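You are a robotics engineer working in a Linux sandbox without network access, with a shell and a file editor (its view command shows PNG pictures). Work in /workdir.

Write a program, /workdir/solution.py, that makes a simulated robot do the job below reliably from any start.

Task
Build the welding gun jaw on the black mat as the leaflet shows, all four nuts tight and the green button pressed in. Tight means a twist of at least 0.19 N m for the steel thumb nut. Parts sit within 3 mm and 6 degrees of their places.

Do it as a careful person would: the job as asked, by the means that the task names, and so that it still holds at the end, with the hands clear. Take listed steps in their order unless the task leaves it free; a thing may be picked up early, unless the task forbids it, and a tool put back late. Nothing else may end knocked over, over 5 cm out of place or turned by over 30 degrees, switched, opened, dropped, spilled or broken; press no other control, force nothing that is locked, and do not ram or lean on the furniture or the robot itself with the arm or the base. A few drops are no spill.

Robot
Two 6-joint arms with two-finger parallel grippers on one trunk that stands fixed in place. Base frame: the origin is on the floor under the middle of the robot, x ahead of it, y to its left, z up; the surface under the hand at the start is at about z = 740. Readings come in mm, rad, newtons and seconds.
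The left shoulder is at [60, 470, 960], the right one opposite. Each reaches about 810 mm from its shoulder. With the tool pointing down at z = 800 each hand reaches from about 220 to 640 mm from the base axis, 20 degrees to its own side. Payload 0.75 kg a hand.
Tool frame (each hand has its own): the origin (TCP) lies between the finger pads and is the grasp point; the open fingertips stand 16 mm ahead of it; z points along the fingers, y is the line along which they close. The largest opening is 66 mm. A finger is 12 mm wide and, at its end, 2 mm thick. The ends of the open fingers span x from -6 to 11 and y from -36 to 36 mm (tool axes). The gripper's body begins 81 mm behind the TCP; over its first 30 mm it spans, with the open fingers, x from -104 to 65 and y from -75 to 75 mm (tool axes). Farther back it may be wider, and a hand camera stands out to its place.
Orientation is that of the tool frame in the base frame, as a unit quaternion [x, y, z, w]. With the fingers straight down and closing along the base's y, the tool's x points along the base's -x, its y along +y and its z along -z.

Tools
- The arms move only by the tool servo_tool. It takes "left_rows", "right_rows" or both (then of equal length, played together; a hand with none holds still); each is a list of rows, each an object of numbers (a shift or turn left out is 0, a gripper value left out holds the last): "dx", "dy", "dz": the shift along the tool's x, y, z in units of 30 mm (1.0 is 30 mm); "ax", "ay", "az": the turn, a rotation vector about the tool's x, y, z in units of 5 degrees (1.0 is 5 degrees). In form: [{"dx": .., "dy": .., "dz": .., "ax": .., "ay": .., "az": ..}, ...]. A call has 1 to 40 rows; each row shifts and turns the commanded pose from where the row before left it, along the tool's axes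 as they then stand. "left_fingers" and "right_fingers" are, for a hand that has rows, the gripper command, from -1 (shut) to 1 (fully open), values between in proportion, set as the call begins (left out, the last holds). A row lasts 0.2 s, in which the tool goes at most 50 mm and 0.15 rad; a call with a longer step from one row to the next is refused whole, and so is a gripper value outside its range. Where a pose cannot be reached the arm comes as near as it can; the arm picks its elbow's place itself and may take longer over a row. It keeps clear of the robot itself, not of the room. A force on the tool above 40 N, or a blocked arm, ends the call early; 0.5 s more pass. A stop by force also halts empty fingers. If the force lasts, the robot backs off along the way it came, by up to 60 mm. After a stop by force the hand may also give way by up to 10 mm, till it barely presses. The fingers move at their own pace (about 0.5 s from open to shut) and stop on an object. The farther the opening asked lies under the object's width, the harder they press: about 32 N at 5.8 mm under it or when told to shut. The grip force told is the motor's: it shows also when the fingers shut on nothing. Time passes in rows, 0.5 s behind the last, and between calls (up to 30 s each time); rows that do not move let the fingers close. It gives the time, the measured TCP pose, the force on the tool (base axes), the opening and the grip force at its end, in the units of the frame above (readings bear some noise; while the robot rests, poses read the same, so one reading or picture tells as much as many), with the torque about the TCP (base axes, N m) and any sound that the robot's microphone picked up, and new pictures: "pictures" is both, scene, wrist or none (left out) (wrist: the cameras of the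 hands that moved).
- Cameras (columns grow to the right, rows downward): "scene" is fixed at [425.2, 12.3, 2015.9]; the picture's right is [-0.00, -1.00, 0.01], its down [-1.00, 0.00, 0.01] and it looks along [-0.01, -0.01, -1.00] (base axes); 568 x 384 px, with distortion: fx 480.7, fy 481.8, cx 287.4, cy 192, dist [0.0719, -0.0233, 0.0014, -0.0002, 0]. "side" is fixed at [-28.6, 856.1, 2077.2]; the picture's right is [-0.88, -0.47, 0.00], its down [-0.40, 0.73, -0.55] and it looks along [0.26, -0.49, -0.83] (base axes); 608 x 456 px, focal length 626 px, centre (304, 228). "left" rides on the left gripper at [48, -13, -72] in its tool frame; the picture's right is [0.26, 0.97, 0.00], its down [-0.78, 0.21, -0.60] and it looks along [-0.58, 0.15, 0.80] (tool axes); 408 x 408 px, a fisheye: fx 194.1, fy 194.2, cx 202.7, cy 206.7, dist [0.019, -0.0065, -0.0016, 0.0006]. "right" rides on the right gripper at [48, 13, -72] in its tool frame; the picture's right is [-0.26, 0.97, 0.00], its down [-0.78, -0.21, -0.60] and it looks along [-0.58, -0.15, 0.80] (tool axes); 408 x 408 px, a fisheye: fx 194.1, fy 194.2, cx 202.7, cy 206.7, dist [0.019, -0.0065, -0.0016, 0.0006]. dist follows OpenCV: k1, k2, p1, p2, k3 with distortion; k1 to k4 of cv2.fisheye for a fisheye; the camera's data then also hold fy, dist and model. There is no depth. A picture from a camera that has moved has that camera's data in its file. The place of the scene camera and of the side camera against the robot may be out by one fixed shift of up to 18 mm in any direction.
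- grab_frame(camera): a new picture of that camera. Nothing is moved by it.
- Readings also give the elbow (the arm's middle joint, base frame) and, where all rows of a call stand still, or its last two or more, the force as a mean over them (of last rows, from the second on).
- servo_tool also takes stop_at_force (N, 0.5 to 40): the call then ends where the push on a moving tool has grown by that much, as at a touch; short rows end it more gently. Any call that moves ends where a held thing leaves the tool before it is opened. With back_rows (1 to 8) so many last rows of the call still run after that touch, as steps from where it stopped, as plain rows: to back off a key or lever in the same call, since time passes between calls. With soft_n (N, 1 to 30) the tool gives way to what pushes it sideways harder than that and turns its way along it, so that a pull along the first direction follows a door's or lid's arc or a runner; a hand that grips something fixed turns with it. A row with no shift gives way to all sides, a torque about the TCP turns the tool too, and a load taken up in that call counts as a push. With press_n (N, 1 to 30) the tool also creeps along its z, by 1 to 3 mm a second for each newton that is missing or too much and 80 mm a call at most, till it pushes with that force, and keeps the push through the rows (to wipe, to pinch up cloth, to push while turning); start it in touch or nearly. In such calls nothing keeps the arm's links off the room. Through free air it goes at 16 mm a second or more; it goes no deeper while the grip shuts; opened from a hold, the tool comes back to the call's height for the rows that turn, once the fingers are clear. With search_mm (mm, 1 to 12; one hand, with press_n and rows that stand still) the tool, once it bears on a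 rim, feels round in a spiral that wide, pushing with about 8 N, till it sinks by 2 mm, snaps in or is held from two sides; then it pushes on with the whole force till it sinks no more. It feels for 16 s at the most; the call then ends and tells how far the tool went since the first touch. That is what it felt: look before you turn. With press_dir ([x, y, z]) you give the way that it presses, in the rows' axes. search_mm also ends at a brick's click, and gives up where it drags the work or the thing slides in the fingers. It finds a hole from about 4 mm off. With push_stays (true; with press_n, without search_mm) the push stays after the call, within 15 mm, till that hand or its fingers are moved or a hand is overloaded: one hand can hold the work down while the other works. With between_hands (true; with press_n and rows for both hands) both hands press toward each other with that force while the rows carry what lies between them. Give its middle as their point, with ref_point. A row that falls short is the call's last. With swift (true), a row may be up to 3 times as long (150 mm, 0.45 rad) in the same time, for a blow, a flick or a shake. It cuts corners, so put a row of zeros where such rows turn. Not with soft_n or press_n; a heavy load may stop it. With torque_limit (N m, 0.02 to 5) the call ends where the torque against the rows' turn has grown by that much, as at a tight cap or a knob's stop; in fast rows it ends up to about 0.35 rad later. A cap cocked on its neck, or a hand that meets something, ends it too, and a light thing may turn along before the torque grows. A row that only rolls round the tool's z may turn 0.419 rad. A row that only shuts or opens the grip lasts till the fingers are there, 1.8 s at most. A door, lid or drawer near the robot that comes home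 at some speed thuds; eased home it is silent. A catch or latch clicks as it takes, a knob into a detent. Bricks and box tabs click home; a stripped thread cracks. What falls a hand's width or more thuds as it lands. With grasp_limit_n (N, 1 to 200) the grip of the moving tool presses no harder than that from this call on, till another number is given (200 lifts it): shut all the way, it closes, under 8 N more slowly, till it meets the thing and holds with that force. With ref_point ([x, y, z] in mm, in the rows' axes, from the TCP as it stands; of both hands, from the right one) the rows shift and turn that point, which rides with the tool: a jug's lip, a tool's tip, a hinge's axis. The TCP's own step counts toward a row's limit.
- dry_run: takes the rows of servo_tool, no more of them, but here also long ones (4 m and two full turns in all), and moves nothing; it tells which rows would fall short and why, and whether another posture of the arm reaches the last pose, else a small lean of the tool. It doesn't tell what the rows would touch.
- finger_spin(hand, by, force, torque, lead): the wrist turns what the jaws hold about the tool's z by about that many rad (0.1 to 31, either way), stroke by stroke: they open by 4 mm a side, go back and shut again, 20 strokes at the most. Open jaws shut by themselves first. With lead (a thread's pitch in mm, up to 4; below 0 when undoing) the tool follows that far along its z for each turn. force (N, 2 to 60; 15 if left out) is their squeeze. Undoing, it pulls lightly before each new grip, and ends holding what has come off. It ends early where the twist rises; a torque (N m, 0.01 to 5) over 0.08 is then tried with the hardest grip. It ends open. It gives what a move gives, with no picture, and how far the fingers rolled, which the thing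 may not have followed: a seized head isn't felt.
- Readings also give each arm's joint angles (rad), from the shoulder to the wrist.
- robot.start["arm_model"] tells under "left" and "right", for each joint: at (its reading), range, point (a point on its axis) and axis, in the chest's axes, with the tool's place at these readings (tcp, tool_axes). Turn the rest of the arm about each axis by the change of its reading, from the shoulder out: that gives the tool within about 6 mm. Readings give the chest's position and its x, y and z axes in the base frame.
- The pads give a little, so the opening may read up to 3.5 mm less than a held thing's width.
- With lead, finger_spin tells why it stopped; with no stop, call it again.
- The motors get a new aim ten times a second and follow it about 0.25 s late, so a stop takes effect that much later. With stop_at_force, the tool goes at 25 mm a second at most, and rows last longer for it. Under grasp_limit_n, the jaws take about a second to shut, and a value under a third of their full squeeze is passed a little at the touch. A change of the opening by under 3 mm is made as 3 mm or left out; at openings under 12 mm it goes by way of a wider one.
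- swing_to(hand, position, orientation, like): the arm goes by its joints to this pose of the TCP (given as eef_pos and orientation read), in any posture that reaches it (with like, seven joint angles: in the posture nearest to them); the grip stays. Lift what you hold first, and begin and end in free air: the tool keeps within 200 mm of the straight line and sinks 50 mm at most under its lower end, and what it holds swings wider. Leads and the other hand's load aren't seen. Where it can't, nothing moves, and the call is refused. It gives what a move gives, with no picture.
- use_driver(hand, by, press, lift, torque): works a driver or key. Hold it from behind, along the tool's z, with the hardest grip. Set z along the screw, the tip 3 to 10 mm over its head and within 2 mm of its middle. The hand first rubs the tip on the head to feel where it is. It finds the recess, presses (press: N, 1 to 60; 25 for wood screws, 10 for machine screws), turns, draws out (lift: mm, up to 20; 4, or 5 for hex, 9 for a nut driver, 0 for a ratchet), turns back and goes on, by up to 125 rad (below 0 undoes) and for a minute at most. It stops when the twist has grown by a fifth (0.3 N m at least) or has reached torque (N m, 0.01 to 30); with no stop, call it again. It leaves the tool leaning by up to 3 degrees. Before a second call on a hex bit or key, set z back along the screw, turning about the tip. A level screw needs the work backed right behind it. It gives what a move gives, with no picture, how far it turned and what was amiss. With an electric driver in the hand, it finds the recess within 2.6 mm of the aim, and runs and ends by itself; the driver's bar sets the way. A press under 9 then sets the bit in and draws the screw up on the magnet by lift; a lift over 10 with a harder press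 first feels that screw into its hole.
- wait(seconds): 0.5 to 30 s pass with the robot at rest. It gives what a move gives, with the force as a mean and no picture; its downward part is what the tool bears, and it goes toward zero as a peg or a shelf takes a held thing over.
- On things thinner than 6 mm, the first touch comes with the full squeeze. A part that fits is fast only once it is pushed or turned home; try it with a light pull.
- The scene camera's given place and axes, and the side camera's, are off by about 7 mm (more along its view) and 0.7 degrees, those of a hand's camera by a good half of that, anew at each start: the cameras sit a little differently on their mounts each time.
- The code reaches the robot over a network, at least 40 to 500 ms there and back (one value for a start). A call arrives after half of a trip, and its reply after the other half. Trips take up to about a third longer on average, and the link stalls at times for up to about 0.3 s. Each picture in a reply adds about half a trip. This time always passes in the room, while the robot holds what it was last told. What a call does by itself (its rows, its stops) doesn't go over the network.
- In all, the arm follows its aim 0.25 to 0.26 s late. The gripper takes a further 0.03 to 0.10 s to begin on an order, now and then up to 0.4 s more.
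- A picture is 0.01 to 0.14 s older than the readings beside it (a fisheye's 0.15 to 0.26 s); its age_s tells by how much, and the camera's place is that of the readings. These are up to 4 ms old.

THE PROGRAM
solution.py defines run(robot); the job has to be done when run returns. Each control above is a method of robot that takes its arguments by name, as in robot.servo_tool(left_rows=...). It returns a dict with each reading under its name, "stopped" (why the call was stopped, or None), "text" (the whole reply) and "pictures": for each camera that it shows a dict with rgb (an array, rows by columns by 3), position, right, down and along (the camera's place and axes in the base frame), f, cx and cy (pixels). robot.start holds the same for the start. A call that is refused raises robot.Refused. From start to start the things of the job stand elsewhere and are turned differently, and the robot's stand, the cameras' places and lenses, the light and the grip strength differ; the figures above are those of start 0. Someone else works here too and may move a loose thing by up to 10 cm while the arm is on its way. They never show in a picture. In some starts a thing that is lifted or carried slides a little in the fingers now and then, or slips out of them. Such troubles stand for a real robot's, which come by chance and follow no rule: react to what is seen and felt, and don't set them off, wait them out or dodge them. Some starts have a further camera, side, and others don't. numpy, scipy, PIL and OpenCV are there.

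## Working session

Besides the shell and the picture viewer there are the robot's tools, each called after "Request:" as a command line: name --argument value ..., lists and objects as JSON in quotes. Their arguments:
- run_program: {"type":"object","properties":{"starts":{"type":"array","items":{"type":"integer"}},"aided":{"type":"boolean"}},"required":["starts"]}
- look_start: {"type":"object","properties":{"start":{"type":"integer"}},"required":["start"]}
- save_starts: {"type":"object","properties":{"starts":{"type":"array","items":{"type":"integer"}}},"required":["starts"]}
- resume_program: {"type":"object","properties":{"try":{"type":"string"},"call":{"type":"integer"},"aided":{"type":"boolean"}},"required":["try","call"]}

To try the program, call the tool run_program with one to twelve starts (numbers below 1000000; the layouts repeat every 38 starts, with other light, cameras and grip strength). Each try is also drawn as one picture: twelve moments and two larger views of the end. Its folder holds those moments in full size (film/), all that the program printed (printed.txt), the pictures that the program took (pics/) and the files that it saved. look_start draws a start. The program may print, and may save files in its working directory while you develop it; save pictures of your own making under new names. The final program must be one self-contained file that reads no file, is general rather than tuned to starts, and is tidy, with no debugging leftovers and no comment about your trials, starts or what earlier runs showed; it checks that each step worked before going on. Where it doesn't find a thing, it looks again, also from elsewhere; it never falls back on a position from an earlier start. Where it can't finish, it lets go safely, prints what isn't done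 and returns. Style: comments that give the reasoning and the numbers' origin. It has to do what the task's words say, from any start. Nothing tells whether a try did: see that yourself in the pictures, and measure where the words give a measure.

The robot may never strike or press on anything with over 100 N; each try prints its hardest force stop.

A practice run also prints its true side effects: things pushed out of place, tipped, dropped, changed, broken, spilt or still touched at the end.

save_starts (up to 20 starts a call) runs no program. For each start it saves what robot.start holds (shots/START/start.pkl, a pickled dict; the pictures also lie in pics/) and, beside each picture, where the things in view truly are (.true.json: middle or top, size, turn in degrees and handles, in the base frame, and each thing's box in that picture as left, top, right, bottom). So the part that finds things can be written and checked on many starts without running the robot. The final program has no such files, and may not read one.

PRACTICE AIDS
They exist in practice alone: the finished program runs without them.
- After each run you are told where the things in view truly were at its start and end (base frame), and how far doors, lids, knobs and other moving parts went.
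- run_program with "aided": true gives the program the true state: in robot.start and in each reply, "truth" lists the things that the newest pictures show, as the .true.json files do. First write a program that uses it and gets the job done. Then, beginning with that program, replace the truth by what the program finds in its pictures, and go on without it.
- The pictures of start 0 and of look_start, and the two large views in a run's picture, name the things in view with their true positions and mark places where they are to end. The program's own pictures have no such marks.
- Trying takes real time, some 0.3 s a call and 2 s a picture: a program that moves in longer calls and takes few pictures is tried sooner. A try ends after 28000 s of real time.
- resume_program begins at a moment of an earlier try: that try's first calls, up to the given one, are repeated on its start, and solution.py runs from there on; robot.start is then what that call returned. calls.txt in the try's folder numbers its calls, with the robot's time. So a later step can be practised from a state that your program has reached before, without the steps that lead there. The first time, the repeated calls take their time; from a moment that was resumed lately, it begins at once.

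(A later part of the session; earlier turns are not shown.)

```bash
cd /workdir; sed -n 420,700p src/j_build.py; cat src/k_main.py
```

```text
        elif last:
            self.fit(arm, seat, end)
        else:
            self.put_down(arm, end)

    def fit(self, arm, seat, end):
        arm.tried.append(end["tool"])
        fitting = Fitting(self, arm, seat, end)
        try:
            fitting.approach()
            for gate in seat.gates:
                fitting.enter(gate)
            fitting.lower()
        except Trouble:  # if it has slipped out here, it may well have dropped into place; the check will tell
            arm.servo([{}] * 2)
            if not arm.emptied:
                raise
        seat.place = seat.tipped @ fitting.place
        thing = self.let_go(arm, end["opening"], self.base)
        thing.reset(seat.place, RESTING, self.base)
        seat.thing, thing.built = thing, True
        self.base.loosen(4 * self.JOSTLED)
        arm.follow(arm.line(shifted(arm.T, 25 * Z)), 15, picture=True, free=False)

    def check(self, seat, above):
        """Makes sure that a part that has been let go sits in its place, at most so many mm high; if not, it counts as loose again.

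        Gives the share of its lines that show.
        """
        thing, expected = seat.thing, seat.thing.local
        # One picture from above can mislead; before the part is taken off again, it is seen from two sides.
        # The pin's head looks much like the eye under it, so its likeness has to be the better.
        for views, least in ((lambda: [self.look(self.busy, thing)], 0.7 if seat.kind is PIN else 0.45), (lambda: self.look_round(thing), 0.4)):
            thing.reset(expected, about_middle(thing.kind, expected, thing.wobble((0.4, 0.4, 1.5), 1 if seat.steady else 1.5)), self.base)
            seen = self.track(thing, views(), least)
            self.scene.drop_views()
            off = apply(thing.local, thing.shape.middle) - apply(seat.place, thing.shape.middle)
            lowest = apply(thing.local, thing.shape.cloud)[:, 2].min() - seat.T[2, 3]  # tells if it lies on a rim, however it should tip
            if seen and norm(off[:2]) < 4 and max(off[2], lowest + 1) < above:
                thing.sure = seat.steady
                return seen
        seat.thing, thing.built = None, False
        thing.hang_on(None)
        raise Trouble(f"the {seat.kind.name} does not sit right")

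    def press(self, thing, forces):
        """Pushes on a part with the shut fingertips, with one force after another until it snaps in."""
        top = np.r_[thing.kind.centre[:2], thing.kind.height]
        tips = [pose(top, rot(Z * turn * DEG) @ rot(Y * lean * DEG) @ DOWN) @ pose((-PAD_X, 0, -TIP_Z))
                for lean in range(-45, 46, 3) for turn in range(0, 1 if thing.kind.profile else 360, 30)]
        grips = dict(T=np.array(tips), width=np.zeros(len(tips)), cost=np.zeros(len(tips)))
        leg = Planner(self.scene, self.arms, thing).plan([Stop(thing.kind, thing.T, 15, 0, True)], (), grips, self.arms, 2)
        if not leg:
            raise Trouble(f"no hand can press the {thing.kind.name}")
        arm, tool = leg["arm"], inverse(self.base.T) @ leg["end"]["tool"]
        self.travel(arm, self.base.T @ tool, picture=True, opening=0)
        for above in (5, -2):
            self.glance(arm)
            arm.follow(arm.line(shifted(self.base.T @ tool, above * Z)), 6, picture=True, free=above > 0)
        self.glance(arm)
        for force in forces:
            if "snap" in arm.push(force)["text"]:
                break
        arm.follow(arm.line(shifted(arm.T, 25 * Z)), 15, picture=True, opening=OPEN, free=False)
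        self.base.loosen(self.JOSTLED)
        thing.loosen(spread((0, 0, 2), 0))
        self.track(thing, [self.watch(arm, thing)])
        self.scene.drop_views()

    def square_up(self):
        """Turns the hooked arm back on its bush, if a touch has taken its lever's hole out of the eye's reach. Tells whether it was in reach."""
        hooked, swivelling = self.scene.one(HOOKED), [thing for thing in self.scene.all(HOOKED, CYLINDER) if thing.built]
        views = self.look_round(hooked)
        for thing in swivelling:
            thing.loosen(spread(0.2, (0.3, 0.3, 4)))
            self.track(thing, views)
        self.scene.drop_views()
        turn = -heading(hooked.local)
        if abs(turn) < 2 * DEG or self.swivels >= 6:  # that is 1.7 mm at the hole, which the pin's and the cylinder's play make up for
            return True
        self.swivels += 1
        pivot = flat_pose(*STUDS["P"], 0)
        goal = pivot @ flat_pose(0, 0, 0, turn) @ inverse(pivot) @ hooked.local
        leg = Planner(self.scene, self.arms, hooked).plan([Stop(HOOKED, self.base.T @ goal, 10, 2)], (), grips_of(HOOKED, HOOKED_ENDS), grace=2)
        if not leg:
            return True
        arm, grip = leg["arm"], inverse(leg["seen at"]) @ leg["start"]["tool"]
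        self.close_on(hooked, leg)
        for _ in range(2):
            arm.follow(arm.line(self.base.T @ goal @ grip, step=4), 6, free=False)
        hooked.local = goal
        self.base.loosen(4 * self.JOSTLED)
        self.withdraw(arm, leg["start"]["opening"])
        return False

    def withdraw(self, arm, opening):
        """Lets go of a part of the work, and rises clear of it."""
        arm.servo([{}] * 3, opening=opening)
        arm.follow(arm.line(shifted(arm.T, 25 * Z)), 15, picture=True, free=False)
        self.glance(arm)

    def tighten(self, seat):
        seat.twist = Screwing(self, seat).tighten()
        return True

    def work_at(self, seat):
        """Does the next thing that one step of the leaflet needs, and tells whether that was the last."""
        if not seat.thing:
            if seat.kind in (CYLINDER, PIN) and not self.square_up():
                return False
            spare = [thing for thing in self.scene.all(seat.kind) if not thing.built]
            if spare:
                self.carry(min(spare, key=lambda thing: norm(thing.middle - self.base.middle)), seat)
            else:
                self.search(seat.kind)
            return False
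        seen = self.check(seat, 6.5 if seat.kind is PIN else 4)
        for arm in self.arms:
            arm.tried = []
        high = lambda: apply(seat.thing.local, seat.thing.kind.centre)[2] - seat.thing.kind.centre[2] > seat.home + 1.8
        # The pin binds if the eye and the lever's hole are not quite in line, and the plate has the tipped arms to level.
        if seat.kind in (PIN, TOP) and high() or seat.kind is PIN and seen < 0.7:
            self.press(seat.thing, (8,) if seat.kind is PIN else (25,))
            self.check(seat, 2.6)
        if seat.kind is NUT:
            self.tighten(seat)
        if seat.kind is BUTTON:
            self.press(seat.thing, (12, 20, 30))
            if high():
                raise Trouble("the button has not gone in")
        seat.done = True
        return True

    def slide_leg(self, handle, goal):
        planner = Planner(self.scene, self.arms, handle)
        legs = (planner.plan([Stop(handle.kind, goal @ handle.local, 10, 80)], grace=grace) for grace in (0, 1.5))
        return next(filter(None, legs), None)

    def outlook(self, place):
        """What will stand where, with 5 mm to spare, once the base plate has been slid to a place and the jaw is built on it."""
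        way = [Ghost(BASE.shape, nudged(self.base.T, share * gap(self.base.T, place))) for share in (0.25, 0.5, 0.75, 1)]
        return way + [Ghost(seat.kind.shape, place @ shifted(seat.T, 5 * Z)) for seat in self.seats if seat.kind in LARGE or seat.kind is NUT]

    def workplace(self, handle):
        """Where the base plate has to be for the hands to reach all seats: as it lies, if that will do."""
        telling = [seat for seat in self.seats if seat.kind in (STRAIGHT, HOOKED, CYLINDER, TOP)] + self.seats[-3:-1]  # and the far nuts

        def efforts(base):
            stops = [self.seat_stop(seat, base) for seat in telling]
            for stop, seat in zip(stops, telling):
                stop.rate(self.arms, {name: column[Planner.grips(seat.kind)["cost"] < 0.5] for name, column in Planner.grips(seat.kind).items()})
            return np.array([stop.best.min() * (0.5 if seat.kind is NUT else 1) for stop, seat in zip(stops, telling)])

        # An effort of 0.6 is a lean of about 25 degrees, and 1.4 one of 40. Only the latter is worth a long way.
        worst = efforts(self.base.T)[:4].max()
        if worst < 0.6:
            return self.base.T
        ground = Ground([thing for thing in self.scene.things if thing is not self.base and not thing.built and thing.kind not in SMALL])
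        loose = Ground([thing for thing in self.scene.all(*SMALL) if not thing.built])
        places = []
        for x, y, turn in itertools.product(range(-45, 136 if worst > 1.4 else 16, 15), (0, -15, -30, -45), (-12, 0, 12)):
            T = self.base.T @ flat_pose(x + 60, y + 50, 0, turn * DEG) @ pose((-60, -50, 0))
            taken = np.vstack([apply(ghost.T, ghost.shape.cloud[::4]) for ghost in self.outlook(T)])
            if ground.under(taken, 7).max() < TABLE + 4:
                # Each mm that the plate hangs over the mat's edge (25 mm off at the left and the front) counts extra.
                cost = efforts(T).sum() + 0.003 * np.hypot(x, y) + 0.01 * (abs(turn) + max(-x - 25, 0) + max(-y - 25, 0))
                places.append((cost + 0.3 * (loose.under(taken, 5).max() > TABLE + 4), T))
        places.sort(key=lambda entry: entry[0])
        return next((T for cost, T in places[:30] if cost < np.inf and self.slide_leg(handle, T)), self.base.T)

    def make_room(self):
        """Clears away one small part that the work will bury or shield from the hands. Tells whether there was none."""
        ghosts = self.scene.ghosts
        coming = Ground(ghosts)
        for thing in self.scene.all(*SMALL):
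            if not thing.built and min(norm(apply(ghost.T, ghost.shape.cloud) - thing.middle).min() for ghost in ghosts) < 150:
                buried = coming.under(thing.cloud, 5).max() > TABLE + 4
                if (buried or not Planner(self.scene, self.arms, thing, ghosts).can_lift(1.5)) and Planner(self.scene, self.arms, thing).can_lift(3):
                    self.carry(thing)
                    return False
        return True

    def slide(self, handle, goal, within):
        """Draws the base plate to a pose on the mat by a part that sits on it. Tells whether it has got within so many mm."""
        base, mat = self.base, self.scene.one(MAT)
        miss = lambda: norm((apply(mat.T @ goal, BASE.shape.cloud) - base.cloud)[:, :2]).max()
        if miss() < within:
            return True
        leg = self.slide_leg(handle, mat.T @ goal)
        if not leg:
            raise Trouble("no hand can slide the base plate")
        arm, level = leg["arm"], np.array([1, 1, 0, 0, 0, 1])
        self.close_on(handle, leg)
        first, lag = arm.T, 3
        try:
            base.hang_on(arm.tool)
            for _ in range(12):
                # The plate's friction keeps the soft arm behind its aim, so the aim lies that much beyond the goal.
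                # The finished jaw weighs 2 kg, and slides more easily if the hand bears some of that.
                lacks = gap(arm.T, mat.T @ goal @ inverse(base.T) @ arm.T) * level
                lead = np.r_[lag * unit(lacks[:3]) + 5 * Z * (handle.kind is TOP), np.clip(3 * lacks[3:], -3 * DEG, 3 * DEG)]
                aim = nudged(first, gap(first, arm.T) * level + lacks + lead)
                arm.follow(arm.line(aim), 10, picture=True, free=False)
                lag = min(norm(gap(arm.T, aim)[:2]), 15)
                base.loosen(spread(1.5, 1))
                self.glance(arm)
                if miss() < 0.6 * within:
                    break
            arm.follow([arm.q], free=False)
        finally:
            base.hang_on(None)
            base.reset(flat_pose(*base.T[:2, 3], (mat.T @ goal)[2, 3], heading(base.T)), RESTING + 4 * self.JOSTLED)
        self.withdraw(arm, leg["start"]["opening"])
        return miss() < within

    def attempt(self, step, *arguments, patience=3):
        """A step that helps, but without which the job may still succeed."""
        try:
            self.persist(step, *arguments, patience=patience)
        except Trouble as trouble:
            print("Going on although", trouble)

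    def build(self):
        if not self.base:
            self.persist(self.survey, patience=3)
            self.persist(self.take_stock)
        for before, seat in zip([None] + self.seats, self.seats):
            # The first strip is the first part by which a hand can both draw and turn the plate.
            if seat.kind is STRAIGHT and not seat.thing:
                place = self.workplace(before.thing)
                self.scene.ghosts = self.outlook(place)
                self.attempt(self.make_room)
                self.attempt(self.slide, before.thing, inverse(self.scene.one(MAT).T) @ place, 6)
            # A nut eases off a little while the others draw the plate down, so all get a second turn.
            if seat.kind is BUTTON and not seat.thing:
                for other in self.seats:
                    if other.kind is NUT:
                        self.attempt(self.tighten, other)
            if not seat.done:
                self.persist(self.work_at, seat)
        self.attempt(self.slide, self.scene.one(TOP), self.found_at, 2.3, patience=2)

    def leave(self):
        """Empties the busy hand, if need be, and takes it away from the work."""
        self.lost = []
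        self.attempt(lambda: self.park() or True)

    def undone(self):
        return [f"{seat.kind.name} (step {k})" for k, seat in enumerate(self.seats, 1)
                if not seat.done or seat.kind is NUT and seat.twist < Screwing.TIGHT]


def run(robot):
    builder = Builder(robot)
    try:
        builder.build()
    except Exception as error:  # whatever it was, the hand must not stay in the work
        builder.upset = True
        print("Giving up:", error)
    builder.leave()
    undone = builder.undone()
    print("Not done: " + ", ".join(undone) if undone else "The jaw is built, its nuts are tight and the button is in.")
```

```bash
cd /workdir; cat src/i_hands.py
```

```text
# ----------------------------------------------------------------------------------------------
# Looking, travelling, picking up and putting down
# ----------------------------------------------------------------------------------------------
def leaning(lean, towards, looks):
    """The tool pointing down with its camera looking along azimuth looks, then leaned towards an azimuth."""
    return rot(np.array([np.sin(towards), -np.cos(towards), 0]) * lean) @ rot(Z * looks) @ DOWN


def azimuth(v):
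    return np.arctan2(v[1], v[0])


class Hands:
    def __init__(self, robot):
        self.scene = Finder()
        self.arms = [Arm(robot, self.scene, side) for side in ("left", "right")]
        self.busy = None  # the arm that is over the bench; the other one is parked
        self.lost = []  # (kind, last place) of the parts that have gone astray
        self.misses = {}  # how many searches in a row have failed, by kind
        self.upset = False  # a step has been broken off, and the hand is wherever that happened

    def ground(self, arm):
        return Ground([thing for thing in self.scene.things if thing is not arm.held])

    def home(self, arm):
        return pose((330, 640 * arm.sign, 1000), DOWN)

    def park(self):
        if self.busy:
            arm = self.busy
            arm.follow(self.ground(arm).route(arm, self.home(arm)), opening=OPEN)
            arm.swing(arm.q)
            self.busy = None

    def travel(self, arm, T, ground=None, **options):
        """Goes to T, or as near above it as is safe."""
        if self.busy is not arm:
            self.park()
        self.busy, ground = arm, ground or self.ground(arm)
        T = arm.within_reach(shifted(T, Z * max(ground.rise(arm, T), 0)))
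        return arm.follow(ground.route(arm, T), 32 if arm.held else 45, **options)

    def look(self, arm, unsure=None):
        """Learns from the picture of the arm's last move, or from a new one."""
        if arm.side not in (arm.reply.get("pictures") or {}):
            arm.follow([], picture=True)
        view = self.scene.take(arm, arm.reply["pictures"].pop(arm.side))
        view.steadied = self.scene.steady(view, (arm.held, unsure))
        if thing := arm.held:  # it may have slid along the pads, or swung between them
            pads = pose((PAD_X, 0, TIP_Z - 5))
            swung = [pads @ pose(R=rot(Y * swing * DEG)) @ inverse(pads) @ thing.local
                     for swing in ((0,) if thing.kind in SMALL else (0, 20, -20, 40, -40, 60, -60))]
            pivots = [carry((T - pads)[:3, 3]) for T in swung]
            self.track(thing, [view], others=[(T, M @ spread((4, 0.3, 4), (0.5, 10, 0.5)) @ M.T) for T, M in zip(swung, pivots)])
        return view

    def glance(self, arm, unsure=None):
        view = self.look(arm, unsure)
        self.scene.drop_views()
        return view

    def track(self, thing, views, least=0.45, others=()):
        """Fits one thing to pictures, and gives the share of its lines found, or 0 if that isn't above least.

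        Unless it plainly is where it should be, it is tried with more doubt, and then in others (pose, doubt).
        """
        believed, best = thing.local, (least,)
        doubt = about_middle(thing.kind, believed, thing.wobble(2.5, 4))
        for k, (T, extra) in enumerate([(believed, 0 * doubt), (believed, doubt), *others]):
            thing.local = T
            thing.loosen(extra)
            match = self.scene.fit(views, [thing], least=3)
            thing.loosen(-extra)
            worth = match.share() - 0.15 * (k > 1) if match else 0  # a wide search also finds chance likenesses
            if worth > best[0]:
                best = (worth, T, extra, match)
                if worth > 0.7:
                    break
        thing.local = believed
        if len(best) == 1:
            return 0
        _, thing.local, extra, match = best
        thing.loosen(extra)
        match.keep()
        return match.share()

    def viewpoint(self, arm, place, turn, back=45, height=60):
        """A pose from which the camera sees a place at a slant between the open fingers, turned so far from the arm's line.

        Close to the robot's platform there is no room to stand back, and the hand goes farther round.
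        """
        towards = azimuth(arm.radial(place))
        lean = np.arcsin(np.clip((norm((place - arm.tool.shoulder)[:2]) - back - 550) / HAND, 0, 0.55))
        for looks in towards + turn + np.copysign(35 * DEG, turn) * np.arange(4):
            position = place + height * Z - back * rot(Z * looks)[:, 0]
            if position[0] > 235:
                break
        return pose(position, leaning(lean, towards, looks))

    def round_about(self, place):
        """Five (arm, pose) stations that cover 15 cm round a place."""
        arm = self.nearest_arm(place)
        places = [place + rot(Z * azimuth(arm.radial(place))) @ (x, y, 0) for x, y in ((-70, -65), (-70, 65), (0, 0), (50, 65), (50, -65))]
        return [(arm, self.viewpoint(arm, place, turn * DEG, 30, 125)) for place, turn in zip(places, (25, -25, 0, -35, 35))]

    def visit(self, stations):
        """Takes views from some (arm, pose) stations."""
        ground = Ground(self.scene.things)
        self.scene.drop_views()
        for arm, T in stations:
            self.travel(arm, T, ground, picture=True, opening=OPEN)
            self.look(arm)
        return self.scene.views

    def nearest_arm(self, place):
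        """The busy arm if it reaches well enough."""
        return min(self.arms, key=lambda arm: max(norm((place - arm.tool.shoulder)[:2]), 640) + 10 * (arm is not self.busy) + 0.01 * norm(place - arm.tool.shoulder))

    def look_round(self, thing):
        """Takes views of a thing from two sides."""
        arm, thing.sure = self.nearest_arm(thing.middle), False
        turns = (35 * DEG, -35 * DEG)[::1 if arm.q[5] < 0 else -1]
        return self.visit([(arm, self.viewpoint(arm, thing.middle, turn, 45, 60 if thing.kind in SMALL else 100)) for turn in turns])

    def examine(self, thing):
        """Makes sure of what a loose thing is and how it lies, and tells whether it is there; if not, it is forgotten."""
        views = self.look_round(thing)
        if thing.kind in SMALL:
            found = self.scene.confirm(thing) or not thing.doubtful and self.track(thing, views, 0.72)
        else:
            if thing.kind is CYLINDER:
                self.scene.turn_about(thing)
            found = self.track(thing, views, 0.55)
        self.scene.drop_views()
        thing.sure = True
        if not found and thing.doubtful:
            self.scene.vacant.append(thing.middle)
            self.scene.forget(thing)
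        elif not found:
            self.lose(thing)
        return found

    def stations(self, arm, again=False):
        """Rows of views that cover the bench: some looking ahead, and one back towards the robot.

        A second round stands between the places of the first and also looks farther out.
        """
        ys = np.array((620, 480, 340, 200, 60) if arm.sign > 0 else (-400, -240, -80)) - 70 * again
        rows = ((410, 0, 28), (520, 22, 28), (600, 35, 20), (350, 0, None)) if again else ((370, 0, 28), (540, 22, 28), (330, 0, None))
        for row, (x, lean, turn) in enumerate(rows):
            for i, y in enumerate(ys[::(-1) ** row]):
                towards = azimuth(arm.radial(np.array([x, y, 0])))
                looks = (-1) ** (i + again) * turn * DEG if turn else towards - arm.sign * (150 - 45 * (i % 2)) * DEG
                yield arm.within_reach(pose((x, y, 885), leaning(lean * DEG, towards, looks)))

    def search(self, kind, near=None):
        """Looks for one more thing of a kind: round where it last was, closely at what is unexplained, and all over the bench."""
        scene, misses = self.scene, self.misses.get(kind, 0)
        real = lambda: sum(not thing.doubtful for thing in scene.all(kind))
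        known = real()
        if misses or near is not None:
            scene.vacant = []
        rounds = [[] if near is None else self.round_about(near)]
        rounds += [[(arm, shifted(T, (-20 * misses, 25 * misses, 0))) for arm in self.arms for T in self.stations(arm, again)] for again in (True, False)]
        for k, stations in enumerate(rounds * (misses < 3)):
            if stations:
                relief = Relief(self.visit(stations))
                scene.find_small(relief) if kind in SMALL else scene.find_large(kind, relief, scene.views)
                scene.drop_views()
            if k == 1:  # a small part hardly stands out of the bright arms
                scene.unknown[6:6] = [apply(thing.T, (x, 0, 30)) for thing in scene.all(STRAIGHT, HOOKED) if not thing.built
                                      for x in ((0, 30, 60, 90, 120) if thing.kind is STRAIGHT else (-60, -30, 0, 25))]
            for _ in range((8, 20, 8)[k] * (kind in SMALL)):
                scene.unknown = scene.unexplained(scene.unknown)
                doubtful = [thing for thing in scene.all(*SMALL) if thing.doubtful]
                if real() > known or not (doubtful or scene.unknown):
                    break
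                if not doubtful:
                    place = scene.unknown.pop(0)
                    doubtful = [scene.put(kind, kind.resting(np.eye(3), *place[:2], place[2] - 8), scene.LOOSE)]
                    doubtful[0].doubtful = True
                self.examine(doubtful[0])
            if real() > known:
                self.misses[kind] = 0
                return
        self.misses[kind], scene.phantoms = misses + 1, []
        raise Trouble(f"the {kind.name} was not found")

    def take_stock(self):
        """Makes sure that every part is known before any is touched, since the hands can only keep clear of those."""
        scene = self.scene
        for thing in scene.all(*SMALL):
            if thing.doubtful:
                self.examine(thing)
        self.lost = [(kind, None) for kind in scene.lacking((*MOVABLE, TRAY))]
        return True

    def lose(self, thing):
        self.scene.drop_views()
        self.scene.forget(thing)
        self.lost.append((thing.kind, np.r_[thing.middle[:2], TABLE + 15]))

    def close_on(self, thing, leg):
        """Closes the fingers on a thing as a leg of a plan says."""
        arm, start = leg["arm"], leg["start"]
        grip = inverse(leg["seen at"]) @ start["tool"]
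        arm.tried.append(start["tool"])
        self.travel(arm, thing.T @ grip, picture=True, opening=start["opening"])
        seen = self.track(thing, [self.look(arm, thing)], 0.5)
        self.scene.drop_views()
        if not seen or norm(thing.T[:3, 3] - leg["seen at"][:3, 3]) > 8:
            raise Trouble(f"the {thing.kind.name} has moved")
        arm.follow(arm.line(shifted(thing.T @ grip, 10 * along_pads(thing.T @ grip)), thing.T @ grip), 12, picture=True, free=False)
        self.glance(arm)
        miss = lambda: gap(arm.T, thing.T @ grip)[:3] @ arm.T[:3, :3]
        if (abs(miss()) > (1.5, 2.5, 1.0)).any():
            arm.follow(arm.line(thing.T @ grip), 12, free=False)
        if (abs(miss()) > (5, 7, 7.5 if thing.kind in (STRAIGHT, HOOKED, TOP) else 5)).any():
            raise Trouble(f"the hand does not get at the {thing.kind.name}")
        arm.servo([{}] * 3, opening=0)
        thing.missed += arm.width < 3
        if thing.missed > 1 and thing.kind in SMALL:
            self.scene.phantoms.append((thing.kind, thing.middle))
            self.lose(thing)
        if not -3.5 < arm.width - leg["width"] < 2.5:
            raise Trouble(f"the fingers shut to {arm.width:.0f} mm on the {thing.kind.name}")

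    def take_hold(self, arm, thing):
        """The pads have centred the thing and squared it to themselves; the rest of its pose stays as seen."""
        arm.held, arm.held_width, arm.tool.payload, thing.sure = thing, arm.width, thing.kind.mass, False
        arm.source = dict(part=thing.T, tool=arm.T, rise=1.0, opening=arm.width + 10)
        thing.hang_on(arm.tool)
        thing.loosen(about_middle(thing.kind, thing.local, spread((0.5, 3, 0.5), (3, 1, 3))))
        R, point = thing.local[:3, :3], np.array([PAD_X, 0, TIP_Z - 5])
        if thing.kind.profile:
            centre = thing.local[:3, 3] + R[:, 2] * (R[:, 2] @ (point - thing.local[:3, 3]))
            square = [R[:, 2]]
        else:
            place = min((thing.local @ place for place, *_ in thing.kind.grips), key=lambda T: norm(T[:3, 3] - point) - 200 * abs(T[1, 1]))
            centre, square = place[:3, 3], [place[:3, 0], place[:3, 2]]
        J = np.zeros((1 + len(square), len(self.scene.P)))
        J[:, thing.slot] = [carry(centre - thing.local[:3, 3])[1]] + [np.r_[0, 0, 0, np.cross(axis, Y)] for axis in square]
        self.scene.observe(J, -np.r_[centre[1], np.array(square)[:, 1]], np.r_[0.3, [0.7 * DEG] * len(square)])

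    def held_grip(self, arm):
        """The grip as it has turned out, in the form that the planner takes."""
        thing = arm.held
        if thing.kind.profile:
            side = thing.local[1, :3]
            thing.local = thing.local @ flat_pose(0, 0, 0, np.arctan2(-side[0], side[1]))
        return dict(T=inverse(thing.local)[None], width=np.array([arm.width + 1]), cost=np.zeros(1))

    def let_go(self, arm, opening, parent=None):
        thing, arm.held, arm.tool.payload = arm.held, None, 0.0
        thing.hang_on(parent)
        arm.servo([{}] * 3, opening=opening)
        arm.droop[:] = 0
        return thing

    def lift(self, arm, height):
        """Raises the hand. A part that is too heavy so far out is first drawn nearer along the bench, the freest way."""
        T, ways = arm.T, []
        excess = lambda shift: arm.tool.strain(shifted(T, shift), arm.tool.payload) - HEAVY - 0.3
        if arm.held and excess(0 * Z) > 0:
            ground, cloud = self.ground(arm), arm.held.cloud[::3]
            for turn in (0, 25, -25, 50, -50):
                shifts = np.outer(-5 * np.arange(1, 30), rot(Z * turn * DEG) @ arm.radial(T[:3, 3]))
                shifts = shifts[:1 + sum(excess(shift) > 0 for shift in shifts)]
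                hits = sum((ground.under(cloud + shift, 3) > cloud[:, 2] + 5).sum() for shift in shifts)
                ways.append((hits + len(shifts), shifts[-1]))
            arm.follow(arm.line(shifted(T, min(ways, key=lambda way: way[0])[1] + 2 * Z)), 8, free=False)
        arm.follow(arm.line(shifted(arm.T, height * Z)), 15, picture=True, free=False)
        self.glance(arm)

    def bring(self, arm, stops):
        """Takes the held part to above one of stops and gives the leg's end, or None if it can't be put there as it is held.

        A grip never turns out quite as planned, and the part may swing on the way.
        """
        thing = arm.held
        for _ in range(3):
            leg = Planner(self.scene, self.arms, thing).plan(stops, (), self.held_grip(arm), [arm], 4)
            if not leg:
                break
            grip = thing.local
            self.travel(arm, leg["end"]["tool"], picture=True)
            seen = thing in self.glance(arm).used or thing.kind in SMALL  # a small one may hardly show against the fingers
            if seen and norm(gap(grip, thing.local)[3:]) < 6 * DEG:
                return leg["end"]
        return None

    def put_down(self, arm, end):
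        thing = arm.held
        target = end["part"] @ inverse(thing.local)
        try:
            arm.follow(arm.line(shifted(target, (6 + end["rise"]) * Z), shifted(target, (end["rise"] - 0.5) * Z)), 10, free=False)
        except Trouble:  # it has met something or slipped out, and is best left there
            self.lose(self.let_go(arm, end["opening"]))
            raise
        self.let_go(arm, end["opening"]).legs += 1
        thing.reset(end["part"], about_middle(thing.kind, end["part"], RESTING + spread((2, 2, 0.5), (0, 0, 3))))
        arm.follow(arm.line(shifted(arm.T, 25 * along_pads(arm.T))), 15, free=False)

    def set_aside(self, arm):
        """Lays the held part on a free spot. If it hangs too askew for that, it goes back to where it came from."""
        thing = arm.held
        end = self.bring(arm, Planner(self.scene, self.arms, thing).spots(thing.middle))
        if not end:
            end = arm.source
            self.travel(arm, end["tool"])
            thing.local = inverse(end["tool"]) @ end["part"]  # the bench levels it again
        self.put_down(arm, end)

    def recover(self):
        """After a mishap: gets the busy hand up and empty."""
        arm = self.busy
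        self.scene.drop_views()
        if arm is None:
            return
        arm.servo([{}] * 2)
        arm.aim = None
        if arm.emptied:
            self.lose(self.let_go(arm, OPEN / 2))
        elif not arm.held:
            arm.servo([{}] * 3, opening=arm.width + 8)
        try:
            self.lift(arm, max(self.ground(arm).rise(arm, arm.T), 40))
        except Trouble:  # what does not come up stays behind
            if arm.held:
                self.lose(self.let_go(arm, arm.width + 10))
            raise
        if arm.held:
            self.set_aside(arm)

    def persist(self, step, *arguments, patience=8):
        """Repeats a step until it says that it is done, clearing up after each mishap."""
        mishaps = []
        for _ in range(3 * patience):
            try:
                if self.upset:
                    self.recover()
                self.upset = False
                while self.lost:
                    kind, near = self.lost.pop()
                    if self.scene.lacking([kind]):
                        self.search(kind, near)
                if step(*arguments):
                    return
            except Trouble as trouble:
                self.upset = True
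                mishaps.append(str(trouble))
                if len(mishaps) >= patience:
                    break
        raise Trouble("; ".join(dict.fromkeys(mishaps)) or "the step came to no end")
```

```bash
cd /workdir; cat x13.py; cat x4.py; cat dv.py; cat mk.py
```

```text
def main(robot):
    B=start(robot);Dev.limit=9e9;Dev.B=None
    seat=B.seats[15];S=Screwing(B,seat);arm=S.arm;tq=lambda r:r[arm.side+'_wrist_torque'][2]
    mid=S.turns[len(S.turns)//2];plain=S.grip
    def actual():
        R=(inverse(B.base.T)@arm.T)[:3,:3];y0=(flat_pose(0,0,0,mid)@S.grip)[:3,1];return -((azimuth(R[:,1])-azimuth(y0)+np.pi)%(2*np.pi)-np.pi)/DEG
    def profile(tag,steps=[2.5]*14,show=False):
        S.take_up(mid,2.0)
        turns=mid-np.cumsum(np.r_[0,steps])*DEG;path=S.readings(turns)
        arm.follow(path[:1]*4,free=False,opening=0);out=[]
        for q in path[1:]:
            r=arm.follow([q],free=False,opening=0);out.append((actual(),tq(r),arm.width))
        S.turn=turns[-1];a,t,w=np.array(out)[2:].T
        A=np.c_[np.ones(len(a)),np.cos(a*12*DEG),np.sin(a*12*DEG)];c=np.linalg.lstsq(A,t,rcond=None)[0];d=np.linalg.lstsq(A,w,rcond=None)[0]
        say('PH',tag,f'mean {c[0]:.3f} amp {np.hypot(*c[1:]):.3f} max {t.max():.2f} phase {np.arctan2(c[2],c[1])/DEG/12%30:.1f} wphase {np.arctan2(d[2],d[1])/DEG/12%30:.1f} w {d[0]:.2f}',' '.join(f'{a:.0f}/{t:.2f}' for a,t,w in out) if show else '')
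    def regrip(lean,depth,x=0):
        arm.follow([arm.q]*3+arm.line(shifted(arm.T,20*Z)),15,opening=36);S.turn=None
        S.grip=pose(S.HEAD*Z,rot(Y*lean*DEG)@DOWN)@pose((-PAD_X+x,0,depth-TIP_Z))

    def P(tag):
        if S.grip is not plain: regrip(-1,7);S.grip=plain
        profile(tag,[5]*8)
    def stroke(n=17,**k):
        S.take_up(mid+8*S.STEP,2.0);turns=mid+(8-np.arange(n))*S.STEP;path=S.readings(turns)
        r=arm.follow(path[:1]*4+path[1:],free=False,opening=0,**k);S.turn=turns[np.argmin([norm(q-arm.q) for q in path])]
        say('   stroke',k,bool(r['stopped']),round((turns[0]-S.turn)/DEG),'F',arm.force,'depth',round(S.foot+10-apply(inverse(B.base.T)@arm.T,(PAD_X,0,TIP_Z))[2],1),arm.width)
    P('base')
    for L in (.08,.12,.15): stroke(torque_limit=L)
    stroke();stroke()
    P('plain')
    for lean,depth in ((25,7),(-1,10),(-1,13),(25,11)):
        regrip(lean,depth);stroke();stroke(torque_limit=.16);stroke(torque_limit=.2)
        P(f'{lean} {depth}')
spy(Builder,'square_up',lambda s,r,dt:(say('  SQUARE',r,'lever',apply(s.scene.one(HOOKED).local,(0,50,6)),'yaw',round(heading(s.scene.one(HOOKED).local)/DEG,1),'cyl',round(heading(s.scene.one(CYLINDER).local)/DEG,1)),truths(s,names='hooked'),truths(s,names='cylinder')))
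def main(robot):
    B=start(robot);t=time.process_time()
    try: B.build()
    except Trouble as e: B.upset=True;say('GAVE UP',e);print('gave up',e);checkpoint(B,'fail')
    B.lost=[];B.leave();say('DONE',B.undone(),'cpu',time.process_time()-t);print('end',round(Dev.t),B.undone()[:3],[round(s.twist,2) for s in B.seats[15:19]])
# dev harness: logs, overlays, checkpoints for resume
import pickle,time,os,re,sys,traceback,glob,copyreg
np.set_printoptions(precision=2,suppress=True,linewidth=170)
KINDS={k.name:k for k in list(globals().values()) if isinstance(k,Kind)}
class Dev:
    calls=0;n=0;B=None;log=None;t=0;t0=time.time();limit=3800;upto=-1
def say(*a):
    if Dev.log is None: Dev.log=open('log.txt','w')
    print(f'[{Dev.calls} {Dev.t:.0f}s]',*a,file=Dev.log,flush=True)
def extra(r): return ' | '.join(l for l in r['text'].split('\n') if not re.match(r'(left|right|chest|time)[_ :]',l))
def d6(v): return np.r_[v[:3],v[3:]/DEG]
class Abort(Exception): pass
class Counted:
    def __init__(s,r): s.r=r;s.start=r.start;s.Refused=r.Refused
    def __getattr__(s,n):
        def f(**k):
            if Dev.t>Dev.limit or Dev.t>1100+110*sum(x.done for x in Dev.B.seats)+150*sum(x.done for x in Dev.B.seats[15:]) or Dev.upto>0 and Dev.B.seats[Dev.upto].done if Dev.B else 0: raise Abort('time')
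            if n!='dry_run': Dev.calls+=1
            r=getattr(s.r,n)(**k);Dev.t=r.get('time',Dev.t)
            if extra(r) and not re.match('stops so far: [0-9]+$',extra(r)) or r.get('stopped'): say('   REPLY',n,r.get('stopped'),extra(r)[:400])
            return r
        return f
class PK(pickle.Pickler):
    def persistent_id(s,o):
        if isinstance(o,Kind) and o.name in KINDS: return('k',o.name)
        if isinstance(o,Shape):
            for k in KINDS.values():
                if k.shape is o: return('s',k.name)
        if isinstance(o,Counted): return('r',0)
        if isinstance(o,type) and globals().get(o.__name__) is o and o.__module__==Kind.__module__: return('c',o.__name__)
        if o is Tool.Errors: return('e',0)
class UP(pickle.Unpickler):
    def persistent_load(s,p):
        return {'k':lambda:KINDS[p[1]],'s':lambda:KINDS[p[1]].shape,'r':lambda:s.robot,'c':lambda:globals()[p[1]],'e':lambda:Tool.Errors}[p[0]]()
def checkpoint(B,tag=''):
    for a in B.arms: a.reply={k:v for k,v in a.reply.items() if k!='pictures'}
    B.scene.answers=None
    PK(open(f'ck_{Dev.calls}_{Dev.t:.1f}.pkl','wb')).dump((B,Dev.calls,[[round(x,3) for x in B.last['%s_joint angles'%h]] for h in('left','right')] if hasattr(B,'last') else None));tag and say('CHECKPOINT',tag)
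def restore(robot):
    t=robot.start['time']
    if t<1: return None
    fs=sorted(glob.glob(f'/workdir/runs/*/ck_*_{t:.1f}.pkl'),key=os.path.getmtime)
    if not fs:
        fs=sorted(glob.glob(f'/workdir/runs/*/ck_*.pkl'),key=lambda f:abs(float(f[:-4].split('_')[-1])-t))[:6]
    best=None
    for f in fs:
        u=UP(open(f,'rb'));u.robot=robot;B,c,_=u.load();e=sum(abs(a.angles(robot.start)-a.q).sum() for a in B.arms)
        if best is None or e<=best[0]: best=(e,B,c,f)
    e,B,Dev.calls,f=best;say('restored',f,e)
    upgrade(B)
    for a in B.arms: a.read(robot.start)
    return B
def overlay(S,v,tag=''):
    im=cv2.resize(v.rgb,None,fx=2,fy=2,interpolation=cv2.INTER_CUBIC)
    for _,t,L in S.sightings(v,S.things,least=1):
        for p in v.pixels(L['points'])[::2]: cv2.circle(im,tuple(np.round(((p+.5)*2-.5)*4).astype(int)),3,(0,255,0) if t is v.arm.held else (255,0,255),-1,cv2.LINE_AA,2)
    cv2.imwrite(f'o{Dev.n:03d}.jpg',im[...,::-1],[cv2.IMWRITE_JPEG_QUALITY,80]);Dev.n+=1
def spy(cls,name,after=None,before=None):
    f=getattr(cls,name)
    def g(self,*a,**k):
        if before: before(self,*a,**k)
        t=time.process_time();r=f(self,*a,**k)
        if after: after(self,r,time.process_time()-t,*a,**k)
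        return r
    setattr(cls,name,g)
def _look(s,v,dt,arm,unsure=None):
    m=v.steadied;say(f'   o{Dev.n} {arm.side[0]}',m and f'{m.share():.2f} s{m.surprise():.1f} n{len(m.sightings)}',f'F{arm.force} w{arm.width:.1f} z{arm.T[2,3]:.0f}',f'cpu{dt:.1f}');overlay(s.scene,v)
spy(Hands,'look',_look)
spy(Finder,'identify',lambda s,r,dt,*a,**k:setattr(s,'answers',r))
spy(Hands,'track',lambda s,r,dt,t,*a,**k:(r<.7) and say(f'   track {t.kind.name} {r:.2f}'))
def _plan(s,r,dt,goals,between=(),grips=None,arms=None,grace=0):
    if not r: return say(f'  plan NONE cpu{dt:.1f}')
    f=lambda e:f"tilt {np.arccos(-e['tool'][2,2])/DEG:.0f} q6 {r['arm'].tool.solve(e['tool'])[5]/DEG:.0f} open {e['opening']:.0f} rise {e['rise']:.1f} {[b.kind.name for b in e['blockers']] or ''}" if e else ''
    say(f"  plan {r['arm'].side} g{grace} cost {r['cost']:.2f} {f(r['start'])} -> {'GOAL' if r['stop'] in goals else 'spot'} {r['stop'].T[:3,3].round()} {f(r['end'])} cpu{dt:.1f}")
spy(Planner,'plan',_plan)
spy(Finder,'confirm',lambda s,r,dt,t:say('  confirm',t.kind.name,r,t.middle.round(),[(k.name.split()[1],round(float(m)),round(float(sh),2),round(np.arccos(T[2,2])/DEG)) for m,sh,k,T in s.answers],f'cpu{dt:.1f}'))
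spy(Hands,'take_hold',lambda s,r,dt,a,t:say(f'  hold w{a.width:.1f} mid',apply(t.local,t.shape.middle)))
def _follow(s,r,dt,path,*a,**k):
    if len(path) and s.aim is not None: Dev.moves.append(dict(side=s.side,path=np.array(path),q=s.q,cmd=s.tool.solve(s.aim),lean=s.lean.copy(),f=s.force,free=k.get('free',True),held=s.held and s.held.kind.name,call=Dev.calls,learned=s.learned+s.droop))
Dev.moves=[]
spy(Arm,'follow',_follow)
spy(Hands,'search',lambda s,r,dt,*a:say('  found',[t.middle.round() for t in s.scene.all(a[0])]),lambda s,k,near=None:say('  SEARCH',k.name,near))
def _take(s,v,dt,arm,pic):
    if Dev.survey is not None: Dev.survey.append((arm.side,dict({k:x for k,x in arm.reply.items() if k!='truth'},pictures={arm.side:pic})))
Dev.survey=None
spy(Scene,'take',_take)
def _surveyed(B,r,dt):
    pickle.dump(dict(start={k:v for k,v in B.arms[0].robot.start.items()},log=Dev.survey),open('survey.pkl','wb'));Dev.survey=None
spy(Builder,'survey',_surveyed,lambda B:setattr(Dev,'survey',[]))
def _cf(s,t):
    Dev.cf+=1
    if Dev.cf<12: s.answers=None;PK(open(f'cf_{Dev.calls}.pkl','wb')).dump((s,t))
Dev.cf=0
spy(Finder,'confirm',None,_cf)
def start(robot):
    robot=Counted(robot);Dev.B=B=restore(robot) or Builder(robot);return B
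def run(robot):
    try: main(robot)
    except Exception: say(traceback.format_exc());print(traceback.format_exc()[-200:]);Dev.B and checkpoint(Dev.B,'fail')
    pickle.dump(Dev.moves,open('moves.pkl','wb'))
def truths(B,arm=None,names=None):
    out=[]
    for a in [B.busy or B.arms[0]]:
        for t in a.reply.get('truth') or []:
            if isinstance(t,dict) and norm((np.array(t['centre'])-B.base.middle)[:2])<170 and t not in out: out.append(t)
    for t in out:
        if names is None or names in t['name']: say('    TRUE',t['name'],apply(inverse(B.base.T),t['centre']).round(1),'yaw',t['yaw'],'tilt',t['tilt'],'foot/top',np.array(t['foot_top_z'])-742.3)

def upgrade(B):
    B.__dict__.setdefault('misses',{});B.__dict__.setdefault('swivels',0);[t.__dict__.setdefault('legs',0) for t in B.scene.things];[(a.__dict__.setdefault('tried',[]),a.__dict__.setdefault('source',None)) for a in B.arms]
    for a in B.arms: a.tool.__dict__.setdefault('payload',0.);a.__dict__.setdefault('held_width',a.width);a.__dict__.setdefault('calibrated',True)
    B.scene.__dict__.setdefault('vacant',[]);B.scene.__dict__.setdefault('phantoms',[]);[t.__dict__.setdefault('missed',0) for t in B.scene.things];B.scene.__dict__.setdefault('ghosts',[]);[t.__dict__.setdefault('doubtful',False) for t in B.scene.things];B.__dict__.setdefault('lost',[]);B.__dict__.setdefault('found_at',flat_pose(125,50,2.6,np.pi));B.__dict__.setdefault('upset',False)
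    for old,new in zip(B.seats,leaflet_steps()):
        keep=dict(thing=old.thing,done=getattr(old,'done',old.thing is not None),place=getattr(old,'place',old.T),twist=getattr(old,'twist',0));old.__dict__.clear();old.__dict__.update(new.__dict__);old.__dict__.update(keep)
    B.seats[7].on=B.seats[6];B.seats[8].on=B.seats[5]
def _check(s,r,dt,seat,*a):
    t=seat.thing;say('  RESULT',apply(t.local,t.shape.middle)-apply(seat.place,t.shape.middle),'z',t.local[2,3].round(1),'tilt',(np.arccos(min(1,abs(t.local[2,2])))/DEG).round(1),'base',s.base.T[:2,3],round(heading(s.base.T)/DEG,1))
    truths(s,names=seat.kind.name.split()[-1] if seat.kind not in(STRAIGHT,HOOKED) else seat.kind.name.split()[0])
spy(Builder,'check',_check)
def _tr(self,*a): say('  TROUBLE',*a);Exception.__init__(self,*a)
Trouble.__init__=_tr
def _work(s,seat):
    if Dev.seat is not seat or seat.thing and seat.home: checkpoint(s);say('SEAT',s.seats.index(seat),seat.kind.name,f'wall {time.time()-Dev.t0:.0f} cpu {time.process_time():.0f}')
    Dev.seat=seat
Dev.seat=None
spy(Builder,'work_at',None,_work)
spy(Builder,'slide',lambda s,r,dt,h,g,w:say('  slide',r,d6(gap(s.base.T,s.scene.one(MAT).T@g))),lambda s,h,g,w:(checkpoint(s),say('SLIDE',d6(gap(s.base.T,s.scene.one(MAT).T@g)))))
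spy(Builder,'workplace',lambda s,r,dt,h:say('  workplace',d6(gap(s.base.T,r)),f'cpu{dt:.1f}'))
spy(Builder,'make_room',lambda s,r,dt:say('  make_room',r,f'cpu{dt:.1f}'))
spy(Builder,'survey',lambda B,r,dt:say([(t.kind.name.split()[-1],t.middle.round().astype(int).tolist()) for t in B.scene.things],'LACK',[k.name for k in B.scene.lacking(MOVABLE)]))
spy(Fitting,'look',lambda s,r,dt,*a:say(f'     gate {s.gate} h {s.height:.1f} miss',d6(s.miss)[[0,1,3,4,5]]))
spy(Fitting,'wobble',None,lambda s,h:say('     wobble'))
def allnuts(B,arm):
    out={}
    for t in arm.reply.get('truth') or []:
        if 'nut' in t['name'] and t['centre'][2]>780:
            p=apply(inverse(B.base.T),t['centre']);out[min(STUDS,key=lambda k:norm(p[:2]-STUDS[k]))]=(int(t['yaw']),int(t['foot_top_z'][0]))
        if 'handle' in t['name']: out['top']=(int(t['yaw']),t['tilt'],t['foot_top_z'])
    return dict(sorted(out.items())) or ''
spy(Hands,'lift',None,lambda s,a,h:a.held and a.tool.payload and say(f'  lift strain {a.tool.strain(a.T,a.tool.payload):.1f} loads {a.tool.loads(a.q)[1]:.1f} at',a.T[:3,3].round()))
spy(Screwing,'longest_stroke',lambda s,r,dt,g:r and say('  stroke',r[0].side,'lean',round(np.arcsin(r[1][0,2])/DEG),'arc',round((r[2][0]-r[2][-1])/DEG),f'cpu{dt:.1f}'))
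spy(Screwing,'take_up',lambda s,r,dt,t,w:say(f'   foot {s.foot-s.seat.home:.1f} miss',gap(s.tool(t,s.foot),s.arm.T)[:3].round(1),'base',s.base.T[:2,3].round(1),round(heading(s.base.T)/DEG,1)))
_tw=Screwing.twists
def _twists(s,turns,steps):
    out=[]
    try:
        for t in _tw(s,turns,steps): out.append(round(float(t),2));yield t
    finally: say(f'   made {(turns[0]-s.turn)/DEG:.0f} M{out} F{s.arm.force} w{s.arm.width}')
Screwing.twists=_twists
spy(Builder,'find_work',lambda s,r,dt:say('  WORK at',s.base.T[:2,3].round(1),round(heading(s.base.T)/DEG,1),f'cpu{dt:.1f}'))
spy(Hands,'bring',lambda s,r,dt,a,st:r or say('  BRING failed'))
spy(Screwing,'tighten',lambda s,r,dt:say(f'  TIGHT {r:.2f} foot {s.foot-s.seat.home:.1f}'))
spy(Screwing,'look',lambda s,r,dt:allnuts(s.builder,s.arm) and say('    TRUE',allnuts(s.builder,s.arm)))
"""python3 mk.py exp_file  -> solution.py = src/* + exp_file"""
import glob,sys,runpy
src=''.join(open(f).read() for f in sorted(glob.glob('/workdir/src/*.py')))
for f in sys.argv[1:]: src+='\n\n'+open(f).read()
open('/workdir/solution.py','w').write(src)
runpy.run_path('/workdir/solution.py')['run'];print('built')
```

```bash
cd /workdir; ls runs | tail -8; for r in 048 049 050 051; do echo == $r; grep -h "PH\|stroke\|REPLY" runs/${r}_*/log.txt | cut -c1-260 | head -50; done
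```

```text
047_start32
047_start37
047_start4
047_start9
048_start10
049_start10
050_start10
051_start10
== 048
[541 0s]   stroke left lean 1 arc 322 cpu0.3
[611 2092s] SPIN  65.9 | right_grip_force: 0.0 | right_joint angles: [-0.588, -0.124, 0.0, 1.913, 0.066, 1.358, -0.625] | right_elbow: [78.2, -481.9, 1265.1] | chest position: [0.0, -0.0, 959.8] | chest axes: [[1.0, 0.0, 0.0], [0.0, 1.0, 0.0], [0.0, 0.0, 1.0]]
[611 2092s] SPIN ht_grip_force: 0.0 | right_joint angles: [-0.588, -0.124, 0.0, 1.913, 0.066, 1.358, -0.625] | right_elbow: [78.2, -481.9, 1265.1] | chest position: [0.0, -0.0, 959.8] | chest axes: [[1.0, 0.0, 0.0], [0.0, 1.0, 0.0], [0.0, 0.0, 1.0]] | fingers 
== 049
[541 0s]   stroke left lean 1 arc 322 cpu0.3
[549 2025s]    REPLY servo_tool stopped in row 7 (left hand): the torque grew by the amount asked; the commanded pose is now the measured one stopped in row 7 (left hand): the torque grew by the amount asked; the commanded pose is now the measured one
[552 2032s]    REPLY servo_tool stopped in row 8 (left hand): the torque grew by the amount asked; the commanded pose is now the measured one stopped in row 8 (left hand): the torque grew by the amount asked; the commanded pose is now the measured one
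[555 2040s]    REPLY servo_tool stopped in row 8 (left hand): the torque grew by the amount asked; the commanded pose is now the measured one stopped in row 8 (left hand): the torque grew by the amount asked; the commanded pose is now the measured one
== 050
[541 0s]   stroke left lean 1 arc 322 cpu0.3
[558 2019s] PH base mean 0.137 amp 0.105 max 0.29 phase 24.9 wphase 4.4 w 23.76 
[576 2047s] PH -1 10 0 mean 0.124 amp 0.091 max 0.20 phase 28.9 wphase 6.0 w 23.74 
[594 2074s] PH -1 13 0 mean 0.118 amp 0.069 max 0.19 phase 0.7 wphase 11.5 w 23.65 
[612 2102s] PH -1 4 0 mean 0.140 amp 0.090 max 0.25 phase 7.7 wphase 16.7 w 23.77 
[630 2130s] PH -1 7 3 mean 0.181 amp 0.049 max 0.30 phase 6.2 wphase 14.4 w 23.41 
[648 2158s] PH -1 7 -3 mean 0.159 amp 0.091 max 0.28 phase 12.4 wphase 13.5 w 23.49 
[666 2186s] PH 25 11 0 mean 0.158 amp 0.083 max 0.29 phase 11.8 wphase 19.3 w 23.76 
[684 2217s] PH -25 11 0 mean 0.158 amp 0.050 max 0.25 phase 20.1 wphase 26.4 w 23.73 
[703 2247s] PH -1 7 0 mean 0.141 amp 0.104 max 0.28 phase 18.9 wphase 27.5 w 23.75 
[734 2300s] PH swift mean 0.116 amp 0.093 max 0.21 phase 18.6 wphase 26.7 w 23.76 
[752 2327s] PH back mean -0.138 amp 0.083 max -0.05 phase 18.6 wphase 26.4 w 23.74 -5/-0.08 -10/-0.08 -15/-0.05 -19/-0.15 -24/-0.25 -29/-0.18 -34/-0.15 -39/-0.10 -45/-0.05 -49/-0.12 -54/-0.25 -59/-0.16 -64/-0.13 -69/-0.07
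[765 2349s] PH back2 mean -0.120 amp 0.113 max 0.04 phase 16.4 wphase 24.4 w 23.80 -4/-0.10 -9/-0.12 -15/0.04 -19/-0.08 -24/-0.23 -29/-0.19 -34/-0.16 -40/-0.09
[799 2395s] PH again mean 0.131 amp 0.111 max 0.25 phase 16.7 wphase 25.1 w 23.75 4/0.03 7/0.06 11/0.20 15/0.25 19/0.19 24/0.08 28/0.07 32/0.03 36/0.01 39/0.14 43/0.24 47/0.24 51/0.20 56/0.10 60/0.03 64/0.04 68/0.06 71/0.20 75/0.24 79/0.22 84/0.10 88/0.09 92/0
== 051
[541 0s]   stroke left lean 1 arc 322 cpu0.3
[553 2012s] PH base mean 0.121 amp 0.097 max 0.21 phase 25.8 wphase 4.2 w 23.76 
[557 2022s]    REPLY servo_tool stopped in row 6 (left hand): the torque grew by the amount asked; the commanded pose is now the measured one stopped in row 6 (left hand): the torque grew by the amount asked; the commanded pose is now the measured one
[557 2022s]    stroke {'torque_limit': 0.08} True 0 F [-1.   1.4 -0.6] depth 7.1 24.2
[560 2031s]    stroke {'torque_limit': 0.12} False 120 F [-2.8  2.9 -0.6] depth 10.2 23.8
[562 2044s]    stroke {'torque_limit': 0.15} False 120 F [-0.2 -1.  -4.7] depth 4.2 23.8
[566 2058s]    stroke {} False 120 F [ 1.7 -0.6  0.3] depth 6.5 23.8
[569 2070s]    stroke {} False 120 F [ 3.6 -3.1  0. ] depth 6.3 23.7
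[579 2087s] PH plain mean 0.136 amp 0.099 max 0.24 phase 1.1 wphase 7.4 w 23.76 
[584 2102s]    stroke {} False 38 F [-4.4  5.4 -1.5] depth 3.5 24.0
[591 2130s]    stroke {'torque_limit': 0.16} False 120 F [ 5.4 -9.  -1.7] depth 3.9 23.7
[593 2141s]    stroke {'torque_limit': 0.2} False 120 F [ 6.5 -9.3 -1.5] depth 6.5 23.7
[605 2162s] PH 25 7 mean 0.102 amp 0.118 max 0.21 phase 2.1 wphase 9.4 w 23.76 
[609 2177s]    stroke {} False 120 F [0.3 1.2 3.8] depth 11.1 23.8
[611 2188s]    stroke {'torque_limit': 0.16} False 120 F [-3.8  3.3  1.8] depth 10.7 23.8
[613 2201s]    stroke {'torque_limit': 0.2} False 120 F [-0.3  4.2  0.2] depth 8.7 23.8
[627 2225s] PH -1 10 mean 0.139 amp 0.078 max 0.22 phase 27.6 wphase 4.7 w 23.76 
[631 2241s]    stroke {} False 120 F [-2.4  3.8  0.7] depth 14.0 23.8
[633 2251s]    stroke {'torque_limit': 0.16} False 120 F [-5.3  4.5 -0.6] depth 12.9 23.8
[635 2264s]    stroke {'torque_limit': 0.2} False 120 F [ 2.4 -4.3  1.1] depth 10.8 23.7
[647 2285s] PH -1 13 mean 0.128 amp 0.093 max 0.24 phase 28.7 wphase 7.4 w 23.76 
[651 2300s]    stroke {} False 120 F [ 7.3 -2.5 -2. ] depth 12.7 21.1
[654 2313s]    stroke {'torque_limit': 0.16} False 120 F [ 7.4 -1.7 -2.7] depth 13.9 21.0
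[656 2325s]    REPLY servo_tool stopped in row 18 (left hand): the torque grew by the amount asked; the commanded pose is now the measured one stopped in row 18 (left hand): the torque grew by the amount asked; the commanded pose is now the measured one
[656 2325s]    stroke {'torque_limit': 0.2} True 97 F [-6.7 10.2  0.1] depth 10.4 22.9
[669 2347s] PH 25 11 mean 0.136 amp 0.097 max 0.23 phase 12.5 wphase 21.6 w 23.76 
```

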